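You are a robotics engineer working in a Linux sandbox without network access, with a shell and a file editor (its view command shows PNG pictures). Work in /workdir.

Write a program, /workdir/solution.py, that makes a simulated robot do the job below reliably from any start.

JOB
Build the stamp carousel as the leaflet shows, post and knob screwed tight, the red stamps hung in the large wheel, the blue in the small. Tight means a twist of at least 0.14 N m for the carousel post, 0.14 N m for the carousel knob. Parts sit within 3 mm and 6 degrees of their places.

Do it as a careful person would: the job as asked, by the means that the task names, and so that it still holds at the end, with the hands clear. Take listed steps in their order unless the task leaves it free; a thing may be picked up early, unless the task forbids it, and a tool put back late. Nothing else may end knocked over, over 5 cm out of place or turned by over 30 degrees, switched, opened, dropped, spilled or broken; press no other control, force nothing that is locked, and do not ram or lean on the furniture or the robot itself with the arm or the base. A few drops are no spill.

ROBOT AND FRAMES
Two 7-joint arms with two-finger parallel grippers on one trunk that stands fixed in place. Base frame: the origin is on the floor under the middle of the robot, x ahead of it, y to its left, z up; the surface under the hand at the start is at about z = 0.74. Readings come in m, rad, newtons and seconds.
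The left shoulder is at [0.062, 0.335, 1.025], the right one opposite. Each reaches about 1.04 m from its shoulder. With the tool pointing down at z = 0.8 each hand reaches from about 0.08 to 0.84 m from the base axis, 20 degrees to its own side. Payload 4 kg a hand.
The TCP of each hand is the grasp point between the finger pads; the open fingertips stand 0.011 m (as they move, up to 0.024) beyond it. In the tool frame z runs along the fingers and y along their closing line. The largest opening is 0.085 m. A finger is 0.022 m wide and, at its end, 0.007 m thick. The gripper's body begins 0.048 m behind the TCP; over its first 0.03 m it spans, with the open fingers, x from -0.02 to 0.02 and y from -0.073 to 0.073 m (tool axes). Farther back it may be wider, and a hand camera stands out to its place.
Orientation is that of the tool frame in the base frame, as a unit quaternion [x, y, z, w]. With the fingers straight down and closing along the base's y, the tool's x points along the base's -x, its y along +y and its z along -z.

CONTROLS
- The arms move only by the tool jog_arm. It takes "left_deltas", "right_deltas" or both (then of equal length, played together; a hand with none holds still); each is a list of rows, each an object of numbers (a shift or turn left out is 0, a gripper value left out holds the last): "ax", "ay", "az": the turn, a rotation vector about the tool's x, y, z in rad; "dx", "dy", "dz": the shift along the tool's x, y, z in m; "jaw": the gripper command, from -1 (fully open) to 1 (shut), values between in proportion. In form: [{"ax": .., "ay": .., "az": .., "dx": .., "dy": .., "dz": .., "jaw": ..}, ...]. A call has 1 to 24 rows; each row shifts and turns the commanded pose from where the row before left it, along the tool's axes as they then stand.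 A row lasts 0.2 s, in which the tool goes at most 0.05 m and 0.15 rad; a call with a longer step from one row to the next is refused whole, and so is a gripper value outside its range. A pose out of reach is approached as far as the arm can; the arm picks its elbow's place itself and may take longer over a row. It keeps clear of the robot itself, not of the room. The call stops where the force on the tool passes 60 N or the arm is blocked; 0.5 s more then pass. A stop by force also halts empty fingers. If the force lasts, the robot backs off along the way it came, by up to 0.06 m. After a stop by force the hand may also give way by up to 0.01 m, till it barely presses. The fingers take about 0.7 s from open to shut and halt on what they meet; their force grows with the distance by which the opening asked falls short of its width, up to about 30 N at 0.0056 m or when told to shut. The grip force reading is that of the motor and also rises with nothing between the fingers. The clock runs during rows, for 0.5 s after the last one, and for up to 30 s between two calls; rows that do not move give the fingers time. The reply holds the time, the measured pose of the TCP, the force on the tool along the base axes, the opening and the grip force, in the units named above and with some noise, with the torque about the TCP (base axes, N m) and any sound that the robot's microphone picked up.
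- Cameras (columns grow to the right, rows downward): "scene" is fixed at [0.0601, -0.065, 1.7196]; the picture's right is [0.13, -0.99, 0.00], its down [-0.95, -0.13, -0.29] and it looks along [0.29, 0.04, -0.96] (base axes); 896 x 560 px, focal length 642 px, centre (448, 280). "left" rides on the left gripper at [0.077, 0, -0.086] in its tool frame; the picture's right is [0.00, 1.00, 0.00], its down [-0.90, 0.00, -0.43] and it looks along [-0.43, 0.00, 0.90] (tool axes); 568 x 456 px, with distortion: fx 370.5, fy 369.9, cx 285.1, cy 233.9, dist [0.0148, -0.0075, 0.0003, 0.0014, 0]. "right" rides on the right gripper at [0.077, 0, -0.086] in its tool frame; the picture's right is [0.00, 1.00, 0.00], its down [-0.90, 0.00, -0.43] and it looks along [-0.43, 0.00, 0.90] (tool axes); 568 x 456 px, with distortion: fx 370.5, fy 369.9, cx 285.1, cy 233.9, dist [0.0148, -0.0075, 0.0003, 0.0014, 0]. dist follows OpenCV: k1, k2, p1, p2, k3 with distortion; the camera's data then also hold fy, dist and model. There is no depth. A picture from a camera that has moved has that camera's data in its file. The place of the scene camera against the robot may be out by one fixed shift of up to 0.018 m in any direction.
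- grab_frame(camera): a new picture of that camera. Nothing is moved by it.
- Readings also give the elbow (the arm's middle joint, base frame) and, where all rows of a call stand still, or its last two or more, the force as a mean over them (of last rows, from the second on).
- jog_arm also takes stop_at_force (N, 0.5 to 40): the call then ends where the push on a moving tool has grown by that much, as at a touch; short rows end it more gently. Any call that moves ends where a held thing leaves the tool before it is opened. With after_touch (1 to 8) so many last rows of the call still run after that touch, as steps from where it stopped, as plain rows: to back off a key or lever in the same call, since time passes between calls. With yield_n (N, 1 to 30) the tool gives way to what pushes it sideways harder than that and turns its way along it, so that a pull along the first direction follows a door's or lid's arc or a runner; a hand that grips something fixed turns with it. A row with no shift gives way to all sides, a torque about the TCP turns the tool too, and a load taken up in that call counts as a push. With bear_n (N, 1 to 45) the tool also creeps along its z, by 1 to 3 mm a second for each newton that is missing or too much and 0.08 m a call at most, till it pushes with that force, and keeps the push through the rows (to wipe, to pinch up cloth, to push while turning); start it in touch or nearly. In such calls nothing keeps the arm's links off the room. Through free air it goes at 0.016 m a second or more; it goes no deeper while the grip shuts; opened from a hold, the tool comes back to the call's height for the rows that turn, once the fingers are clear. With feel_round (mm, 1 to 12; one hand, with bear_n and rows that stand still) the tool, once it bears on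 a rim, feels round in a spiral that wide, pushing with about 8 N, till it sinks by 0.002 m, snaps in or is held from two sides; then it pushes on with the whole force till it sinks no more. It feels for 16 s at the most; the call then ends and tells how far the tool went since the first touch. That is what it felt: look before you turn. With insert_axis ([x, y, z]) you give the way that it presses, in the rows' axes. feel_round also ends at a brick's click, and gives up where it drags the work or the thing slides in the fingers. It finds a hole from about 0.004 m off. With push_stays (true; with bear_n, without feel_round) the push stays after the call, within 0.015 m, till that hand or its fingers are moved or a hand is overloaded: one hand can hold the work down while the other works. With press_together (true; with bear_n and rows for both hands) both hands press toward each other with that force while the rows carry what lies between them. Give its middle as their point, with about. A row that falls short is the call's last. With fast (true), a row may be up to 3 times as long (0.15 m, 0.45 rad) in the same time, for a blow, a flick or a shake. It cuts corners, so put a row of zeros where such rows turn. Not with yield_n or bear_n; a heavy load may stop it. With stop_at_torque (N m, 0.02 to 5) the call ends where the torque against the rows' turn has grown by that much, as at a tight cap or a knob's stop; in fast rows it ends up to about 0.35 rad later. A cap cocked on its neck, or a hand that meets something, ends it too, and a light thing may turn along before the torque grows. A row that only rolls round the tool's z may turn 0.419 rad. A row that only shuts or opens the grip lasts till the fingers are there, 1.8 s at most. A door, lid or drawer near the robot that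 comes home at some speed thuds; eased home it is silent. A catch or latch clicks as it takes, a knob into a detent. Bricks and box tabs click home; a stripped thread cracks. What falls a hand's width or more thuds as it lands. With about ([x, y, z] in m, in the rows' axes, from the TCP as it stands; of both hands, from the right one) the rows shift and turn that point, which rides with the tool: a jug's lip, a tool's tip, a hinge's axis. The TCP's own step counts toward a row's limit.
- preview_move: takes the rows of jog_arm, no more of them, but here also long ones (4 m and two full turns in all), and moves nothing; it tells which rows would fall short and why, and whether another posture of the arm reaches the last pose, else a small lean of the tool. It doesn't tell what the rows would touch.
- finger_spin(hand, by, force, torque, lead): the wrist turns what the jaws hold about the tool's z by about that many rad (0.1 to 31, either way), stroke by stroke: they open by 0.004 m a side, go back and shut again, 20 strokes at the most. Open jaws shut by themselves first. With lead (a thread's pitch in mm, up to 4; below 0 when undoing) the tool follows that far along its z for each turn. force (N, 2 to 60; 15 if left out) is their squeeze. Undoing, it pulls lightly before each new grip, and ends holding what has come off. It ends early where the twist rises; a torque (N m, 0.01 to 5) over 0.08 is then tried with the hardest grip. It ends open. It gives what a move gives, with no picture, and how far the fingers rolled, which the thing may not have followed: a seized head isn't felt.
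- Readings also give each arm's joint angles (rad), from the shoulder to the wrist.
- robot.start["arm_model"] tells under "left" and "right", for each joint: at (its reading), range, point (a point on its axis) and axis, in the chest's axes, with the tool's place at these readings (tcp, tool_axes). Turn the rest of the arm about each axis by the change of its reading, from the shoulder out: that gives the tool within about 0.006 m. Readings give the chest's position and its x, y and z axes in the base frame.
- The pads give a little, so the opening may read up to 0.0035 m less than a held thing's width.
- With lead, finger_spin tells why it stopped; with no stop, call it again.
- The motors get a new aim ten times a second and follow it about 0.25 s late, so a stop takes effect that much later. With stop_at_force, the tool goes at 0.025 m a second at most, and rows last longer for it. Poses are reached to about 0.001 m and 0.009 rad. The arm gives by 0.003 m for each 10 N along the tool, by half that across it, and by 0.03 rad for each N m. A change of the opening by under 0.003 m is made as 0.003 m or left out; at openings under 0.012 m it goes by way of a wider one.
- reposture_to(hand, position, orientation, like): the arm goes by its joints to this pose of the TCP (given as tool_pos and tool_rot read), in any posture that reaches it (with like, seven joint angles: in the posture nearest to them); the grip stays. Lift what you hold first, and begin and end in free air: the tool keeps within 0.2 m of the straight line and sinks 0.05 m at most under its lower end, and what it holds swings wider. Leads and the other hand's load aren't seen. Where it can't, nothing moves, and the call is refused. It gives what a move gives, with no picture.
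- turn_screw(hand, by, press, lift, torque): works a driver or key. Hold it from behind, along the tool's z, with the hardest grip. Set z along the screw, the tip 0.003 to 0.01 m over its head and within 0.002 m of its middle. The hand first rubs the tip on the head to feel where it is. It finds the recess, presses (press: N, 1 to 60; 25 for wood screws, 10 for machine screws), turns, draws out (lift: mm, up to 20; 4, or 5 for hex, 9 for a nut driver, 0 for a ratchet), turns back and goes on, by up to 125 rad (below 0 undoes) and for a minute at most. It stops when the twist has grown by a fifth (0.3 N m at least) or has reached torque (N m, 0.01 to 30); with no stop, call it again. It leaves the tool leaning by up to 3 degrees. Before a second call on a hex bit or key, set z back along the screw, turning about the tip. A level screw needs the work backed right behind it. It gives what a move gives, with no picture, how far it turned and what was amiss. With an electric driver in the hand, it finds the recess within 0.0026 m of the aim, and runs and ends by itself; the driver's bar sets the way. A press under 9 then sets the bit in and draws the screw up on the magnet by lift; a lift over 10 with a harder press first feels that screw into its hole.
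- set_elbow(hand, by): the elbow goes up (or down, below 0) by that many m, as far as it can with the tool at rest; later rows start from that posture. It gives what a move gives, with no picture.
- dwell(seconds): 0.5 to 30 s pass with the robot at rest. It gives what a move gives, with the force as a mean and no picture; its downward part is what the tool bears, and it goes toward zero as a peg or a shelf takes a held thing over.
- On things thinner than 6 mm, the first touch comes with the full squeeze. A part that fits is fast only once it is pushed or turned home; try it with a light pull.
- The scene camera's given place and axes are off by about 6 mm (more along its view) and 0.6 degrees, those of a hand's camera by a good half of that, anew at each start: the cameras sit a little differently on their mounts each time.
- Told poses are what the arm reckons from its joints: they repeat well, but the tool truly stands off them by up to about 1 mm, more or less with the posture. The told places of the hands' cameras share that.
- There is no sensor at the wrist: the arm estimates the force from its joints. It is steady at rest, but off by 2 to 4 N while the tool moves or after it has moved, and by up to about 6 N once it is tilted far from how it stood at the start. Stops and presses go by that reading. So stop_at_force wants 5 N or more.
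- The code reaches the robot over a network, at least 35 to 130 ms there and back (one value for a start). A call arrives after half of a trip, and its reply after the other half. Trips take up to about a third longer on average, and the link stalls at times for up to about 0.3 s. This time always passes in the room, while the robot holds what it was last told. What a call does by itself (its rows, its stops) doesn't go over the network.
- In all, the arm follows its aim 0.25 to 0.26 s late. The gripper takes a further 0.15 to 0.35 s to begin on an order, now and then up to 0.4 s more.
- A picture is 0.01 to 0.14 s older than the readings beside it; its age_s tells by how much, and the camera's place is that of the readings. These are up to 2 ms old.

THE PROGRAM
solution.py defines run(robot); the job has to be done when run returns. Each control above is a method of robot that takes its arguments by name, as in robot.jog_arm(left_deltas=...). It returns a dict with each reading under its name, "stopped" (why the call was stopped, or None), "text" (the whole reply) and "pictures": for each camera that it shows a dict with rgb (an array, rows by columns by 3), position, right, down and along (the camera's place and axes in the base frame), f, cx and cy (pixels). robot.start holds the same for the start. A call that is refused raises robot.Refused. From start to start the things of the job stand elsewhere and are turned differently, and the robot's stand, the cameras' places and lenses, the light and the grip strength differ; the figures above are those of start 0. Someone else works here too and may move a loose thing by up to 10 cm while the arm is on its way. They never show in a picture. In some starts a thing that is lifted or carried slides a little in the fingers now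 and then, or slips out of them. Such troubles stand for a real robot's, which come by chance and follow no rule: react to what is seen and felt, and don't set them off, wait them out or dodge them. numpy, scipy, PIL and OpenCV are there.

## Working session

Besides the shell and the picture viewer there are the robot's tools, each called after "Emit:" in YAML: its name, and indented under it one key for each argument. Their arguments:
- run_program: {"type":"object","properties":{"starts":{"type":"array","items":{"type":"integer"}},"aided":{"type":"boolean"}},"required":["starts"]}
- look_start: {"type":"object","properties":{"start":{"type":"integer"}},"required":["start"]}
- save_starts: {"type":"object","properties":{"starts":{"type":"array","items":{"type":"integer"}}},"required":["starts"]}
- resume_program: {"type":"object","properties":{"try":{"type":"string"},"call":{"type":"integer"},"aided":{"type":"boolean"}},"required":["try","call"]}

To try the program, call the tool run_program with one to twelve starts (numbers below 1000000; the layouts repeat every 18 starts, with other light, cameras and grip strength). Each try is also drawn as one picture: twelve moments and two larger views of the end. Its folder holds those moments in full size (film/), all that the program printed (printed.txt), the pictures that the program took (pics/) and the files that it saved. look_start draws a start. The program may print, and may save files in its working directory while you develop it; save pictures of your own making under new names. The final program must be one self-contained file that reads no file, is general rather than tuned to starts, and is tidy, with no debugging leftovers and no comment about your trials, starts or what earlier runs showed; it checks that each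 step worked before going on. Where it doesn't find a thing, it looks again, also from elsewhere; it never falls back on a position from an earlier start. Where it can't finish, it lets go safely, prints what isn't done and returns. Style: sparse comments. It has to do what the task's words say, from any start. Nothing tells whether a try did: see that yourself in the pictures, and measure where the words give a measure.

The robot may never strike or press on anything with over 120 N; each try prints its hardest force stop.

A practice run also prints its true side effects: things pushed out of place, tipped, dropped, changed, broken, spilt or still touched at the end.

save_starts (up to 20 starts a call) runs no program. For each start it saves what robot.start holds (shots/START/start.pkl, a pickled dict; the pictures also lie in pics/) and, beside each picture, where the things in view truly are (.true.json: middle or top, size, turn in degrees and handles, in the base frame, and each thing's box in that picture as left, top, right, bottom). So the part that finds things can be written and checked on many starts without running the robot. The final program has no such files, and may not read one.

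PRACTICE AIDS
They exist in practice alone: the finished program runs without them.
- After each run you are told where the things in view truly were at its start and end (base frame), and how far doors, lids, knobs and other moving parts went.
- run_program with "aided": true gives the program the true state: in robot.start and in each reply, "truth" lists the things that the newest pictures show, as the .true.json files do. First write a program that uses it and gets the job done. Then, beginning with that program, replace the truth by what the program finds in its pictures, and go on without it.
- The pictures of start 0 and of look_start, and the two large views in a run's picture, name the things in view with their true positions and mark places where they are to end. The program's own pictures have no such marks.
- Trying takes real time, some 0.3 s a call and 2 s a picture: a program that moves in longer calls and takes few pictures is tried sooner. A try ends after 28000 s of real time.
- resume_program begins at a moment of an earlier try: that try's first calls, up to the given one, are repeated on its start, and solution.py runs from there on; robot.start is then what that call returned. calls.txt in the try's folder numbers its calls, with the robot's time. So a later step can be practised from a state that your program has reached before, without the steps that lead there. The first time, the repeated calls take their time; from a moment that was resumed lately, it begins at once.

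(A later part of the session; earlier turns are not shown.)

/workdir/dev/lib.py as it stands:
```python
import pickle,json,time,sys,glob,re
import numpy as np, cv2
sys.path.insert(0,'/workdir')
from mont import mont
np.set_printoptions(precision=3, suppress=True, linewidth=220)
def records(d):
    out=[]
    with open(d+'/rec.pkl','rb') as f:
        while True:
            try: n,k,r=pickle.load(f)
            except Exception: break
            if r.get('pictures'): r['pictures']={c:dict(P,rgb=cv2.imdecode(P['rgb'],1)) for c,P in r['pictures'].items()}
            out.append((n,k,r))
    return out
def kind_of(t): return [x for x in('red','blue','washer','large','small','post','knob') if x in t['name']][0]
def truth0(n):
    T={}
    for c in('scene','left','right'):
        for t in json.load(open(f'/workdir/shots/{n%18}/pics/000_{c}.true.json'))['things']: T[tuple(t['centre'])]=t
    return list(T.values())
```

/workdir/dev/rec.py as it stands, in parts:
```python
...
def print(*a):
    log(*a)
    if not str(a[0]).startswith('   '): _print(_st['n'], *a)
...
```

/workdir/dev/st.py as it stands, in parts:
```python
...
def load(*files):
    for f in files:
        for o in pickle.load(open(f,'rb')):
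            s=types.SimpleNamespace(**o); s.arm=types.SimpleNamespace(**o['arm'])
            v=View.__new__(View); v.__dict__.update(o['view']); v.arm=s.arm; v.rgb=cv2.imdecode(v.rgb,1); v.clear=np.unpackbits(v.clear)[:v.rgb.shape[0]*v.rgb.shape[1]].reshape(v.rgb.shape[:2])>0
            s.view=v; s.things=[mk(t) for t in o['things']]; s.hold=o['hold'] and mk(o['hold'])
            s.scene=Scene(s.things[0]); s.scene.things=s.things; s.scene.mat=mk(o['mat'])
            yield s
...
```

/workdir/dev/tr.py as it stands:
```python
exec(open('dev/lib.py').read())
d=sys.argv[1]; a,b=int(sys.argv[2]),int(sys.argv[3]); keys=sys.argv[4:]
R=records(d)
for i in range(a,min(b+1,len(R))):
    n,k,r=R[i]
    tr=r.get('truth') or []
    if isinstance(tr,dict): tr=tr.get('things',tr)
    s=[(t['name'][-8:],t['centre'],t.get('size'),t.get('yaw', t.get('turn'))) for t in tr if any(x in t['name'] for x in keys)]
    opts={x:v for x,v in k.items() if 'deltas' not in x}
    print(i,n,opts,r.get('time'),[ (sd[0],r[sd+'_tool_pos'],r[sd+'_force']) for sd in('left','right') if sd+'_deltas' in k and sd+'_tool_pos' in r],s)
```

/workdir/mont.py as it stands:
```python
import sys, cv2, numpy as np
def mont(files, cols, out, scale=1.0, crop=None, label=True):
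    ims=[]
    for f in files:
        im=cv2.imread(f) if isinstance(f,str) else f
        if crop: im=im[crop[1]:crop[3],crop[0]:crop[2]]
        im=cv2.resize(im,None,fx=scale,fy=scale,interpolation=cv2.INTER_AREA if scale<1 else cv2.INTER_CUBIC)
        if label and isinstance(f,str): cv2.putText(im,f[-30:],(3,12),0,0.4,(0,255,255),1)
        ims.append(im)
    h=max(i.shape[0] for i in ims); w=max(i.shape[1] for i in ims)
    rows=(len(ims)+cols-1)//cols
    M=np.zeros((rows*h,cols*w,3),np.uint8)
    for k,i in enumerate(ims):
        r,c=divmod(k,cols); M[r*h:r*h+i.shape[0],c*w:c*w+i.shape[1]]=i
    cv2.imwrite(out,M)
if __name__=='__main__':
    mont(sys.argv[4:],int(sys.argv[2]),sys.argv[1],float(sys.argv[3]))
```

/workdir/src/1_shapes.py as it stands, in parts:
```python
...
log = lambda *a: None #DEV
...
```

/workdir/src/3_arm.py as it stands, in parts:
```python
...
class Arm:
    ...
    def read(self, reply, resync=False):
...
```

```bash
cd /workdir && python dev/tr.py runs/019_start102 496 530 'carousel knob' | cut -c1-200 | grep -v preview
```

```text
496 jog_arm {} 841.9 [('l', [0.3096, -0.1295, 0.8212], [-0.4, 0.4, 0.5])] [('sel knob', [0.31, -0.129, 0.795], [0.03, 0.03, 0.033], 122.0)]
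497 grab_frame {'camera': 'left'} None [] [('sel knob', [0.31, -0.129, 0.795], [0.03, 0.03, 0.033], 122.0)]
499 jog_arm {} 848.0 [('l', [0.4693, -0.1684, 0.9444], [-0.7, 0.3, -0.1])] [('sel knob', [0.469, -0.169, 0.919], [0.03, 0.03, 0.033], 124.0)]
500 jog_arm {} 851.4 [('l', [0.472, -0.04, 1.0332], [-0.2, 0.6, -0.8])] [('sel knob', [0.472, -0.04, 1.003], [0.03, 0.03, 0.033], 123.0)]
501 grab_frame {'camera': 'left'} None [] [('sel knob', [0.472, -0.04, 1.003], [0.03, 0.03, 0.033], 123.0)]
502 jog_arm {} 853.1 [('l', [0.4719, -0.0395, 1.0204], [0.9, 0.5, 0.1])] [('sel knob', [0.472, -0.04, 0.99], [0.03, 0.03, 0.033], 123.0)]
503 jog_arm {'stop_at_force': 8} 855.5 [('l', [0.4727, -0.0397, 1.014], [0.5, -0.6, 4.5])] [('sel knob', [0.473, -0.04, 0.984], [0.03, 0.03, 0.033], 123.0)]
504 jog_arm {'stop_at_force': 8} 856.9 [('l', [0.4726, -0.0397, 1.014], [1.3, 0.2, 6.7])] [('sel knob', [0.473, -0.04, 0.984], [0.03, 0.03, 0.033], 123.0)]
505 finger_spin {'hand': 'left', 'by': 12.566370614359172, 'force': 15, 'torque': 0.2, 'lead': np.float64(1.25)} 917.8 [] [('sel knob', [0.473, -0.04, 0.982], [0.03, 0.03, 0.033], 122.0)]
506 finger_spin {'hand': 'left', 'by': 12.566370614359172, 'force': 15, 'torque': 0.2, 'lead': np.float64(1.25)} 983.5 [] [('sel knob', [0.473, -0.04, 0.979], [0.03, 0.03, 0.033], 150.0)]
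508 jog_arm {} 988.0 [('l', [0.4045, -0.0588, 0.9998], [-1.3, 2.0, -0.6])] [('sel knob', [0.473, -0.04, 0.979], [0.03, 0.03, 0.033], 150.0)]
509 grab_frame {'camera': 'left'} None [] [('sel knob', [0.473, -0.04, 0.979], [0.03, 0.03, 0.033], 150.0)]
511 jog_arm {} 990.0 [('l', [0.4524, 0.0258, 1.0201], [0.0, 1.4, -0.7])] [('sel knob', [0.473, -0.04, 0.979], [0.03, 0.03, 0.033], 150.0)]
512 grab_frame {'camera': 'left'} None [] [('sel knob', [0.473, -0.04, 0.979], [0.03, 0.03, 0.033], 150.0)]
514 jog_arm {} 991.8 [('l', [0.4875, -0.1095, 1.0196], [-1.0, 2.2, -0.8])] [('sel knob', [0.473, -0.04, 0.979], [0.03, 0.03, 0.033], 150.0)]
515 grab_frame {'camera': 'left'} None [] [('sel knob', [0.473, -0.04, 0.979], [0.03, 0.03, 0.033], 150.0)]
517 jog_arm {} 998.8 [('l', [0.4722, -0.0393, 1.034], [-0.4, 0.8, 1.3])] [('sel knob', [0.473, -0.04, 0.979], [0.03, 0.03, 0.033], 150.0)]
518 grab_frame {'camera': 'left'} None [] [('sel knob', [0.473, -0.04, 0.979], [0.03, 0.03, 0.033], 150.0)]
519 jog_arm {'stop_at_force': 8} 1001.6 [('l', [0.4729, -0.0399, 1.0037], [1.0, 2.5, 1.5])] [('sel knob', [0.473, -0.04, 0.979], [0.03, 0.03, 0.033], 150.0)]
520 grab_frame {'camera': 'left'} None [] [('sel knob', [0.473, -0.04, 0.979], [0.03, 0.03, 0.033], 150.0)]
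521 jog_arm {} 1003.1 [('l', [0.4728, -0.0396, 1.0042], [-0.3, 4.9, 0.4])] [('sel knob', [0.473, -0.04, 0.979], [0.03, 0.03, 0.033], 150.0)]
522 grab_frame {'camera': 'left'} None [] [('sel knob', [0.473, -0.04, 0.979], [0.03, 0.03, 0.033], 150.0)]
523 finger_spin {'hand': 'left', 'by': 12.566370614359172, 'force': 15, 'torque': 0.2, 'lead': np.float64(1.25)} 1062.7 [] [('sel knob', [0.473, -0.04, 0.977], [0.03, 0.03, 0.033], 151.0)]
524 finger_spin {'hand': 'left', 'by': 12.566370614359172, 'force': 15, 'torque': 0.2, 'lead': np.float64(1.25)} 1075.3 [] [('sel knob', [0.473, -0.04, 0.977], [0.03, 0.03, 0.033], 128.0)]
525 finger_spin {'hand': 'left', 'by': -26.70316694115407, 'force': 15, 'torque': 1.0, 'lead': np.float64(-1.25)} 1140.5 [] [('sel knob', [0.473, -0.04, 0.98], [0.03, 0.03, 0.033], -112.0)]
526 jog_arm {} 1141.7 [('l', [0.4729, -0.0393, 1.0079], [0.9, 0.3, -0.3])] [('sel knob', [0.473, -0.04, 0.98], [0.03, 0.03, 0.033], -112.0)]
527 jog_arm {} 1143.1 [('l', [0.473, -0.0394, 1.0481], [-1.1, 1.7, -2.1])] [('sel knob', [0.473, -0.04, 0.98], [0.03, 0.03, 0.033], -112.0)]
528 jog_arm {'stop_at_force': 8} 1146.5 [('l', [0.4726, -0.039, 1.1077], [2.2, 0.3, 1.7])] [('sel knob', [0.473, -0.04, 0.98], [0.03, 0.03, 0.033], -112.0)]
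530 jog_arm {} 1152.0 [('l', [0.43, -0.0508, 1.1077], [0.7, 2.2, 0.4])] [('sel knob', [0.473, -0.04, 0.98], [0.03, 0.03, 0.033], -112.0)]
```

```bash
cd /workdir && cat > dev/spins.py <<'E'
exec(open('dev/lib.py').read())
for d in sorted(sum((glob.glob('runs/'+a+'*') for a in sys.argv[1:]),[])):
    L=[l for l in open(d+'/log.txt')]
    out=[];cur=None
    with open(d+'/rec.pkl','rb') as f:
        prev=None; i=0
        while True:
            try: n,k,r=pickle.load(f)
            except Exception: break
            if n=='finger_spin':
                s=k['hand']
                if cur is None: cur=[s[0]+'%d z%.1f'%(i,prev[s+'_tool_pos'][2]*1000)]; z0=prev[s+'_tool_pos'][2]; out.append(cur)
                st=r['stopped'] or ''
                cur.append('%.1f:%+.1f%s'%(r.get('fingers rolled',0),(r[s+'_tool_pos'][2]-z0)*1000,'T' if 'twist' in st else '!' if st else ''))
            elif n=='grab_frame': cur=None
            if 'left_tool_pos' in r: prev=r
            i+=1
    for c in out[:4]: print(d[5:].ljust(13),' '.join(c))
E
python dev/spins.py 019
```

```text
019_start100  l265 z934.4 12.6:-1.5 12.6:-3.0 0.0:-3.0T 0.0:-2.7T
019_start100  l408 z1009.1 12.6:-1.3 12.6:-2.7 11.7:-3.4T 0.0:-3.1T
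019_start101  r335 z934.6 12.6:-1.8 12.1:-3.2T 0.0:-3.1T
019_start101  r528 z1008.6 12.6:-2.2 12.6:-3.3 11.9:-3.5T 0.0:-3.2T
019_start102  r365 z933.8 12.6:-1.7 11.9:-2.9T 0.0:-2.9T
019_start102  l505 z1014.0 12.6:-0.1 12.0:+5.9!
019_start102  l523 z1004.2 12.6:+0.8 0.2:+1.1T -14.7:+3.7
019_start102  l546 z1004.5 12.6:-0.3 1.8:+0.0T -12.9:+3.4
019_start103  r265 z934.6 12.6:-2.5 12.0:-4.8T 0.0:-4.7T
019_start103  r407 z1009.3 12.6:-2.0 12.6:-4.2 12.0:-5.8T 0.0:-5.5T
019_start104  r252 z934.5 12.6:-1.5 11.9:-3.1T 0.0:-3.1T
019_start104  r395 z1009.4 12.6:-2.0 12.6:-3.5 11.9:-5.1T 0.0:-4.9T
019_start105  r230 z935.4 12.6:-3.0 11.9:-4.6T 0.0:-4.6T
019_start105  r389 z1009.2 12.6:-1.3 12.6:-3.6 11.9:-5.2T 0.0:-4.9T
019_start106  r252 z933.9 12.6:-2.9 12.0:-5.8T 0.5:-6.1 0.0:-6.0T
019_start106  l416 z1008.4 12.6:-1.8 12.6:-3.2 12.2:-4.3T 0.0:-4.0T
019_start107  r251 z934.1 12.6:-2.2 11.9:-4.4T 0.0:-4.2T
019_start107  l413 z1008.9 12.6:-2.2 12.6:-3.6 12.0:-5.1T 0.0:-4.7T
019_start108  r340 z936.5 12.6:-2.1 11.9:-3.8T 0.0:-3.7T
019_start108  r481 z1008.8 12.6:-1.2 12.6:-4.0 11.9:-6.5T 0.0:-6.0T
019_start109  r324 z934.5 12.6:-3.0 11.9:-5.6T 0.0:-5.4T
019_start109  r467 z1008.0 12.6:-2.8 12.6:-5.3 12.0:-8.0T 0.0:-7.7T
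019_start110  r249 z935.1 12.6:-2.5 11.9:-5.3T 0.3:-5.1T
019_start110  r391 z1008.8 12.6:-3.4 7.9:-5.7 12.6:-10.3 4.4:-10.7T 0.0:-10.6T
019_start111  r246 z933.4 12.6:-2.2 12.0:-3.2T 0.5:-3.3 0.0:-3.2T
019_start111  l393 z1009.4 12.6:-1.9 12.6:-3.8 12.2:-3.6T 0.0:-3.4T
```

```bash
cd /workdir && wc -l src/*.py && cat src/6_build.py
```

```text
  196 src/1_shapes.py
  250 src/2_vision.py
  180 src/3_arm.py
  161 src/4_scene.py
  489 src/5_job.py
  340 src/6_build.py
 1616 total


# ---------------------------------------------------------------- the carousel

# The leaflet's steps: a part with the heights over the mat (mm) of its seat and of the spindle's tip, or stamps with their wheel.
STEPS = [('washer', 80, 120), ('large', 85, 120), ('red', 'large'), ('post', 108, 120),
         ('washer', 184, 222), ('small', 189, 222), ('blue', 'small'), ('knob', 211, 222)]
STAMPS = {'large': 'red', 'small': 'blue'}
HANG = 0.039  # of a stamp's underside below its wheel's
TURNS = {'post': 4, 'knob': 6}  # from the first touch of the threads to the seat
SNUG, TIGHT = 0.2, (0.3, 0.24, 0.18)  # N m, with room for the error of the arm's estimate; less only where the fingers slip


class Builder(Hands):
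    def __init__(self, robot):
        super().__init__(robot)
        self.stack, self.hung, self.doubtful, self.step, self.troubled = [], {}, set(), STEPS[0], False

    def slot(self, wheel, k):
        """Its direction, and the place of the stamp that hangs in it."""
        _, pitch, slots = WHEELS[wheel.kind]
        angle = wheel.yaw + 2 * np.pi * k / slots
        return angle, wheel.o + pitch * MM * heading(angle) - HANG * UP

    def track(self, thing, views, shifts=(), least=0.4):
        """Measures the carousel by one of its parts, a wheel's turn also by its stamps; tells whether that part was seen."""
        laden, stamps = copy.copy(thing), [stamp for (wheel, _), stamp in self.hung.items() if wheel is thing]
        laden.riders = [stamp.seen_from(thing.o, thing.R) for stamp in stamps]
        seen = refit(laden, views, self.scene.without(thing, *stamps), shifts)
        log('   track', thing.kind, (seen.o - thing.o)[:2] * 1000, round(np.degrees(seen.yaw), 1), round(seen.support, 2), round(seen.shown, 2)) #DEV
        if seen.support < least or seen.shown < (0.12 if thing.kind in WHEELS else 0.3):
            return False
        thing.R = seen.R
        seen = fit(Thing(thing.kind, seen.o, seen.R), views, self.scene.without(thing), slack(xy=0.001), (2, 1.2))
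        for part in [self.scene.base] + self.stack:
            part.o = np.r_[seen.o[:2], part.o[2]]
        for (wheel, k), stamp in self.hung.items():
            stamp.o = self.slot(wheel, k)[1]
        return True

    def find_spindle(self, views):
        return any(self.track(t, views) for t in self.stack[::-1] + [self.scene.base] if t.kind != 'washer')

    def examine(self, views, least):
        """Also follows the carousel, checks its slots, and finds a part that was left on the spindle."""
        scene, wheels = self.scene, [t for t in self.stack if t.kind in WHEELS]
        self.hung = {slot: stamp for slot, stamp in self.hung.items() if stamp in scene.things}
        for thing in wheels or [scene.base]:
            near = nearest_views(views, thing.mark, 4)
            if not self.track(thing, near):
                spots = sorted((s for view in near for s in round_spots(view, thing.kind, thing.o[2])), key=lambda s: -s[0])
                self.track(thing, near, [p - thing.o for _, p in spots[:3]], 0.55)
        for wheel, k in ((wheel, k) for wheel in wheels for k in range(WHEELS[wheel.kind][2])):
            angle, place = self.slot(wheel, k)
            stamp = self.hung.get((wheel, k)) or Thing(STAMPS[wheel.kind], place)
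            seen = refit(stamp, nearest_views(views, stamp.mark, 4), scene.without(stamp), np.outer([0.005, 0.01], heading(angle)))
            log('   slot', wheel.kind, k, (wheel, k) in self.hung, (seen.o - stamp.o)[:2] * 1000, round(seen.support, 2), round(seen.shown, 2)) #DEV
            if stamp in scene.things and seen.shown > 0.5 and seen.support < 0.25:
                scene.forget(self.hung.pop((wheel, k)))
            elif stamp not in scene.things and seen.support > least and scene.missing(stamp.kind):
                stamp.loose, self.hung[wheel, k] = False, stamp
                scene.things.append(stamp)
            if stamp in scene.things and seen.support > least and apart(seen.o, place) > 0.0025:
                self.doubtful.add((wheel, k))
        super().examine(views, least)
        kind, *heights = self.step
        if len(heights) == 2 and scene.missing(kind):
            fits = [fit(Thing(kind, scene.base.at(z * MM)), nearest_views(views, scene.base.at(z * MM), 4), scene.without(),
                        slack(xy=0.001, z=0.002), (3, 1.5)) for z in range(heights[0], heights[1] + 2, 4)]
            if kind in WHEELS:
                fits = [refit(t, nearest_views(views, t.o, 4), scene.without()) for t in fits]
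            best = max(fits, key=lambda t: t.support)
            log('   on the spindle?', kind, best.o, best.support) #DEV
            scene.things += [best] * bool(best.support > least)

    def on_spindle(self, thing):
        return apart(thing.o, self.scene.base.o) < 0.005 and thing.tilt < 0.25

    def clear_ground(self):
        """Moves one part that stands too near the spindle; tells whether there was one."""
        near = [t for t in self.scene.loose() if t.kind != 'large' and not self.on_spindle(t)
                and np.hypot(*(t.points - self.scene.base.o)[:, :2].T).min() < KEEP_CLEAR]
        if near:
            self.move_aside(near[0])
        return bool(near)

    def stand_up(self):
        """Sees to one tipped part, while there is most room for that; tells whether none was left that can be got at."""
        return not any(self.shift(t) for t in self.scene.loose() if t.tilt > 0.25 and t in self.scene.things)

    def available(self, kind):
        if not self.scene.loose(kind):
            self.search()
        if not self.scene.loose(kind):
            raise Unfinished('a %s cannot be found' % NAMES[kind])
        return self.scene.loose(kind)

    def handiness(self, arm, thing):
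        """Lower is better; over 1 the arm cannot take the part where it is."""
        stretch = arm.stretch(np.r_[thing.mark + 0.02 * UP, 0, 0])
        return 2.0 if stretch > 0.98 else 0.6 * stretch + 0.3 * (arm is not self.arm)

    def mount(self, kind, seat, tip):
        """Makes one attempt to put a part on the spindle; tells whether it is on."""
        scene = self.scene
        seat, tip = scene.base.o[2] + seat * MM, scene.base.o[2] + tip * MM
        above = np.r_[scene.base.o[:2], tip + 0.06, 0, 0]
        arm, thing = min(itertools.product(self.arms, self.available(kind)), key=lambda o: self.handiness(*o)
                         + 3 * (o[0].stretch(above) > 0.98) + (o[1].tilt > 0.25) - 2 * self.on_spindle(o[1]))
        yaw = bearing(scene.base.o - arm.shoulder) + arm.sign * (2.6 if kind in TURNS else 1.6)
        if kind in WHEELS and not self.on_spindle(thing) and self.travel(arm, above + [0, 0, 0, yaw, 0]):
            if not self.find_spindle([arm.look()]):  # now, as the wheel will hide it
                raise Mishap('the carousel is not where it was')
        if not self.fetch(arm, thing, yaw):
            return False
        if not self.on_spindle(thing):
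            self.lift(arm)
            self.line_up(arm, seat, tip, yaw)
        self.thread(arm, seat + TURNS.get(kind, 0) * PITCH * MM, tip)
        if kind in TURNS:
            self.screw(arm)
        thing.o, thing.R = np.r_[scene.base.o[:2], seat], spin(thing.yaw)
        self.release(arm)
        seen = refit(thing, [arm.look()], scene.without(thing))
        log('   mounted', (seen.o - thing.o) * 1000, round(seen.support, 2), round(seen.shown, 2)) #DEV
        if seen.support < 0.3:
            scene.forget(thing)
            raise Mishap('the %s is not on its seat' % NAMES[kind])
        thing.R, thing.loose = seen.R, False
        self.stack.append(thing)
        return True

    def line_up(self, arm, seat, tip, easy):
        """Brings the held part just over the spindle's tip, at about the easy yaw."""
        thing, base = arm.held, self.scene.base

        def over(z, yaw):
            return pose_at(np.r_[base.o[:2], z], arm.hold.o, yaw, lean(arm.hold))
        yaws = yaws_like(easy, 0.5)
        if thing.kind in WHEELS:  # two slots lie along the mat, as the leaflet shows them
            yaws = yaws_like(arm.pose[3] + self.scene.mat.yaw + np.pi / 2 - thing.yaw, 2 * np.pi / WHEELS[thing.kind][2])
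        for yaw in sorted(yaws, key=lambda a: abs(a - easy))[:5]:
            if self.travel(arm, over(tip + 0.02, yaw), then=[over(seat, yaw)]):
                break
        else:
            raise Mishap('the %s hand does not reach the spindle' % arm.side)
        view = self.check_hold(arm, 0.05 if thing.kind in TURNS else 0.15)
        if thing.kind not in WHEELS and not self.find_spindle([view]):
            raise Mishap('the carousel is not where it was')
        arm.settle(over(tip + 0.004, yaw))
        log('mount', thing.kind, arm.side, arm.pose, 'off', (thing.o - base.o)[:2] * 1000) #DEV

    def thread(self, arm, rest, tip):
        """Lowers the held part over the spindle till it rests at that height, feeling round where it catches."""
        thing = arm.held
        leeway = 0.003 if thing.kind in TURNS else 0.012  # a loose fit slides down the rest by itself

        def lower(z, stride):
            return thing.o[2] < z or arm.creep(raised(arm.pose, z - thing.o[2]), stride=stride)
        for _ in range(3):
            lower(max(rest, tip - 0.016), 0.001) and lower(rest + 0.003, 0.003) and lower(rest - 0.0015, 0.001)
            if thing.o[2] > rest + leeway and thing.kind in TURNS:
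                self.measure_hold(arm)
            log('   lowered', (thing.o[2] - rest) * 1000, arm.reply[arm.side + '_force']) #DEV
            if thing.o[2] > rest + leeway:
                arm.feel(3 if thing.o[2] > tip - 0.004 else 2)
            if thing.o[2] < rest + 0.003 or (thing.o[2] < rest + leeway and not lower(rest, 0.002)):
                return
        raise Mishap('the %s does not go down the spindle' % NAMES[thing.kind])

    def screw(self, arm):
        """Screws the part down, and checks by the turns it took that the twist comes from its seat."""
        thing, turns = arm.held, 0.0
        needed = TURNS[thing.kind]
        while turns < needed + 3:
            rolled, snug = arm.twist(4 * np.pi, SNUG)
            turns += max(rolled / (2 * np.pi), 0.25)
            if snug and turns < needed / 2:
                arm.twist(-2 * np.pi * (turns + 2), 1.0)
                break
            if (snug or turns > needed + 1) and any(arm.twist(0.5, torque, force=60)[1] for torque in TIGHT):
                return
        if arm.opening > (GRIPS[thing.kind][1] + 3) * MM:
            self.release(arm)
            self.scene.forget(thing)
        raise Mishap('the thread of the %s did not take' % NAMES[thing.kind])

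    def hanging_poses(self, arm, wheel, k, hold):
        """The ways into a slot, best first: a cost, and the poses beside the rim, in the slot and at rest."""
        angle, place = self.slot(wheel, k)
        beside = place + (wheel.radius + hold.radius + 0.01 - apart(place, wheel.o)) * heading(angle)
        ways = []
        for swing, cost in ((0, 0), (0.45, 0.5), (-0.45, 0.5), (np.pi, 1.5), (np.pi - 0.45, 2), (np.pi + 0.45, 2)):
            for yaw in yaws_like(angle + swing, 2 * np.pi):
                way = [pose_at(point + up * UP, hold.o, yaw, lean(hold)) for point, up in ((beside, 0.013), (place, 0.013), (place, 0.0005))]
                strain = max(map(arm.strain, way))
                if strain < 1:
                    ways.append((cost + 2 * strain ** 4 + self.tries(way[0]), way))
        return sorted(ways, key=lambda w: w[0])

    def ways_in(self, arm, wheel, k):
        """The best ways into a slot for a stamp that is yet to be taken: cost, poses and hold. Leaning, the hand reaches farther."""
        kind, ways = STAMPS[wheel.kind], []
        for tilt in (0, -0.2, 0.2):
            axes = frame([0, 0, 0, 0, tilt])
            hold = Thing(kind, [0, 0, TIP] - GRIPS[kind][0] * MM * axes[2], axes.T)
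            ways += [(cost + 6 * abs(tilt), way, hold) for cost, way in self.hanging_poses(arm, wheel, k, hold)]
        return sorted(ways, key=lambda w: w[0])[:4]

    def in_the_way(self, poses, hold):
        return [t for t in self.scene.loose() if min(self.scene.gaps(poses, 0.032, hold, self.scene.without(t))) < 0.005]

    def hang(self, kind, wheel):
        """Makes one attempt to hang a stamp; tells whether the wheel was full."""
        scene, wheel = self.scene, next(t for t in self.stack if t.kind == wheel)
        for k in [k for w, k in self.doubtful if w is wheel]:
            self.revisit(wheel, k)
        empty = [k for k in range(WHEELS[wheel.kind][2]) if (wheel, k) not in self.hung]
        if not empty:
            return True
        stamps, choices = self.available(kind), []

        def far(arm, point):
            return np.linalg.norm(point - self.other(arm).shoulder) - np.linalg.norm(point - arm.shoulder)
        for arm, k in itertools.product(self.arms, empty):
            for cost, way, hold in self.ways_in(arm, wheel, k):
                obstacles = self.in_the_way(way, hold)
                for stamp in stamps:
                    others = [t for t in obstacles if t is not stamp]
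                    trouble = 3 * (self.handiness(arm, stamp) > 1) + (stamp.tilt > 0.25) + 2 * len(others) + 0.5 * cost
                    # Each hand begins with the stamps and slots that the other one reaches worst.
                    order = 0.3 * (arm is not self.arm) - far(arm, stamp.o) - far(arm, way[1][:3])
                    choices.append((trouble + order, arm, k, way[0], stamp, others))
        if not choices:
            raise Unfinished('a slot of the %s is out of reach' % NAMES[wheel.kind])
        _, arm, k, planned, stamp, others = min(choices, key=lambda c: c[0])
        if others:
            self.move_aside(others[0])
        if others or not self.fetch(arm, stamp, *planned[3:]):
            return False
        self.lift(arm)
        for k, way in ((j, way) for j in sorted(empty, key=lambda j: j != k) for _, way in self.hanging_poses(arm, wheel, j, arm.hold)):
            if min(scene.gaps(way, 0.032, arm.hold, [stamp, wheel])) > 0.002 and self.travel(arm, way[0], then=way[1:]):
                self.tried.append(way[0])
                self.insert(arm, wheel, k)
                self.check_slot(arm, wheel, k)
                return False
        self.tried.append(planned)
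        raise Mishap('no free slot can be reached')

    def insert(self, arm, wheel, k):
        """Slides the held stamp into the slot beside it and lets it down."""
        stamp, view, yaw = arm.held, self.check_hold(arm, 0.12), arm.pose[3]
        in_view = np.cos(yaw - self.slot(wheel, k)[0]) > 0  # else the fingers hide the wheel
        if in_view and not self.track(wheel, [view]):
            raise Mishap('the carousel is not where it was')
        ways, place = [way for _, way in self.hanging_poses(arm, wheel, k, arm.hold)], self.slot(wheel, k)[1]
        beside, inside, rest = min(ways or [[arm.pose] * 3], key=lambda way: abs(way[0][3] - yaw))
        if arm.creep(beside, inside) and apart(stamp.o, place) < 0.005:
            arm.creep(rest, stride=0.003)
        if stamp.o[2] > place[2] + 0.003:
            self.measure_hold(arm)
        log('hang', stamp.kind, k, arm.side, arm.pose, 'off', (stamp.o - place) * 1000, arm.reply[arm.side + '_force']) #DEV
        if stamp.o[2] > place[2] + 0.003 or stamp.tilt > 0.12:
            arm.move(level(arm.pose, inside[2]), beside, stride=0.01)
            raise Mishap('the stamp did not go into the slot')
        self.release(arm)
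        stamp.o, stamp.R, stamp.loose, self.hung[wheel, k] = place, np.eye(3), False, stamp

    def check_slot(self, arm, wheel, k):
        """Looks at the hung stamp under the hand, and sets it right if it is off its place."""
        for _ in range(3):
            stamp, views = self.hung.pop((wheel, k)), [arm.look()]
            self.track(wheel, views)
            angle, place = self.slot(wheel, k)
            stamp.o, self.hung[wheel, k] = place, stamp
            seen = refit(stamp, views, self.scene.without(stamp), AROUND + [0.01 * heading(angle)])
            log('   hung', (seen.o - stamp.o) * 1000, round(seen.support, 2), round(seen.shown, 2)) #DEV
            if seen.support < 0.35:
                self.scene.forget(stamp)
                raise Mishap('the stamp did not stay in its slot')
            if apart(seen.o, place) < 0.0025:
                return
            stamp.o, (tips, width) = seen.o, MM * np.array(GRIPS[stamp.kind])
            self.close_on(arm, stamp, pose_at(stamp.at(tips + 0.002), [0, 0, TIP], *arm.pose[3:]), width)
            rest = pose_at(place, arm.hold.o, arm.pose[3], lean(arm.hold))
            arm.creep(raised(arm.pose, 0.004), raised(rest, 0.004), rest, stride=0.003)
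            self.release(arm)
        print('A %s may be off its place.' % NAMES[stamp.kind])

    def revisit(self, wheel, k):
        self.doubtful.remove((wheel, k))
        ways = sorted(((cost, arm, way[2]) for arm in self.arms for cost, way, _ in self.ways_in(arm, wheel, k)), key=lambda w: w[0])
        for _, arm, rest in ways:
            if (wheel, k) in self.hung and self.travel(arm, raised(rest, 0.04), then=[rest], opening=0.034):
                return self.check_slot(arm, wheel, k)

    def persist(self, attempt, patience):
        """Repeats the attempt, recovering from so many mishaps, till it says that it is done; tells whether it did."""
        for _ in range(60):
            try:
                if self.troubled:
                    self.recover()
                    self.search()
                    self.troubled = False
                if attempt():
                    return True
            except Mishap as mishap:
                print('Trouble: %s.' % mishap)
                self.troubled, patience = True, patience - 1
                if patience < 0:
                    break
        return False

    def do(self, step):
        self.step = step
        self.persist(self.stand_up, 2)
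        if not self.persist(lambda: not self.clear_ground() and (self.hang if len(step) == 2 else self.mount)(*step), 12):
            raise Unfinished('the %s could not be put in place' % NAMES[step[0]])

    def review(self):
        """Looks the carousel over and hangs again any stamp that has come out."""
        self.examine(self.views_over(self.arm, SURVEY[3:]), 0.56)
        for step in STEPS:
            if len(step) == 2:
                self.do(step)


def run(robot):
    builder = Builder(robot)
    to_do = [(NAMES[step[0]] + 's' * (len(step) == 2), functools.partial(builder.do, step)) for step in STEPS]
    to_do = [('finding the parts', builder.survey)] + to_do + [('the last check', builder.review)]
    try:
        while to_do:
            to_do[0][1]()
            del to_do[0]
        print('The carousel is built.')
    except (Unfinished, Mishap, robot.Refused) as reason:
        print('Stopped: %s. Not done: %s.' % (reason, ', '.join(name for name, _ in to_do)))
    builder.leave()
```

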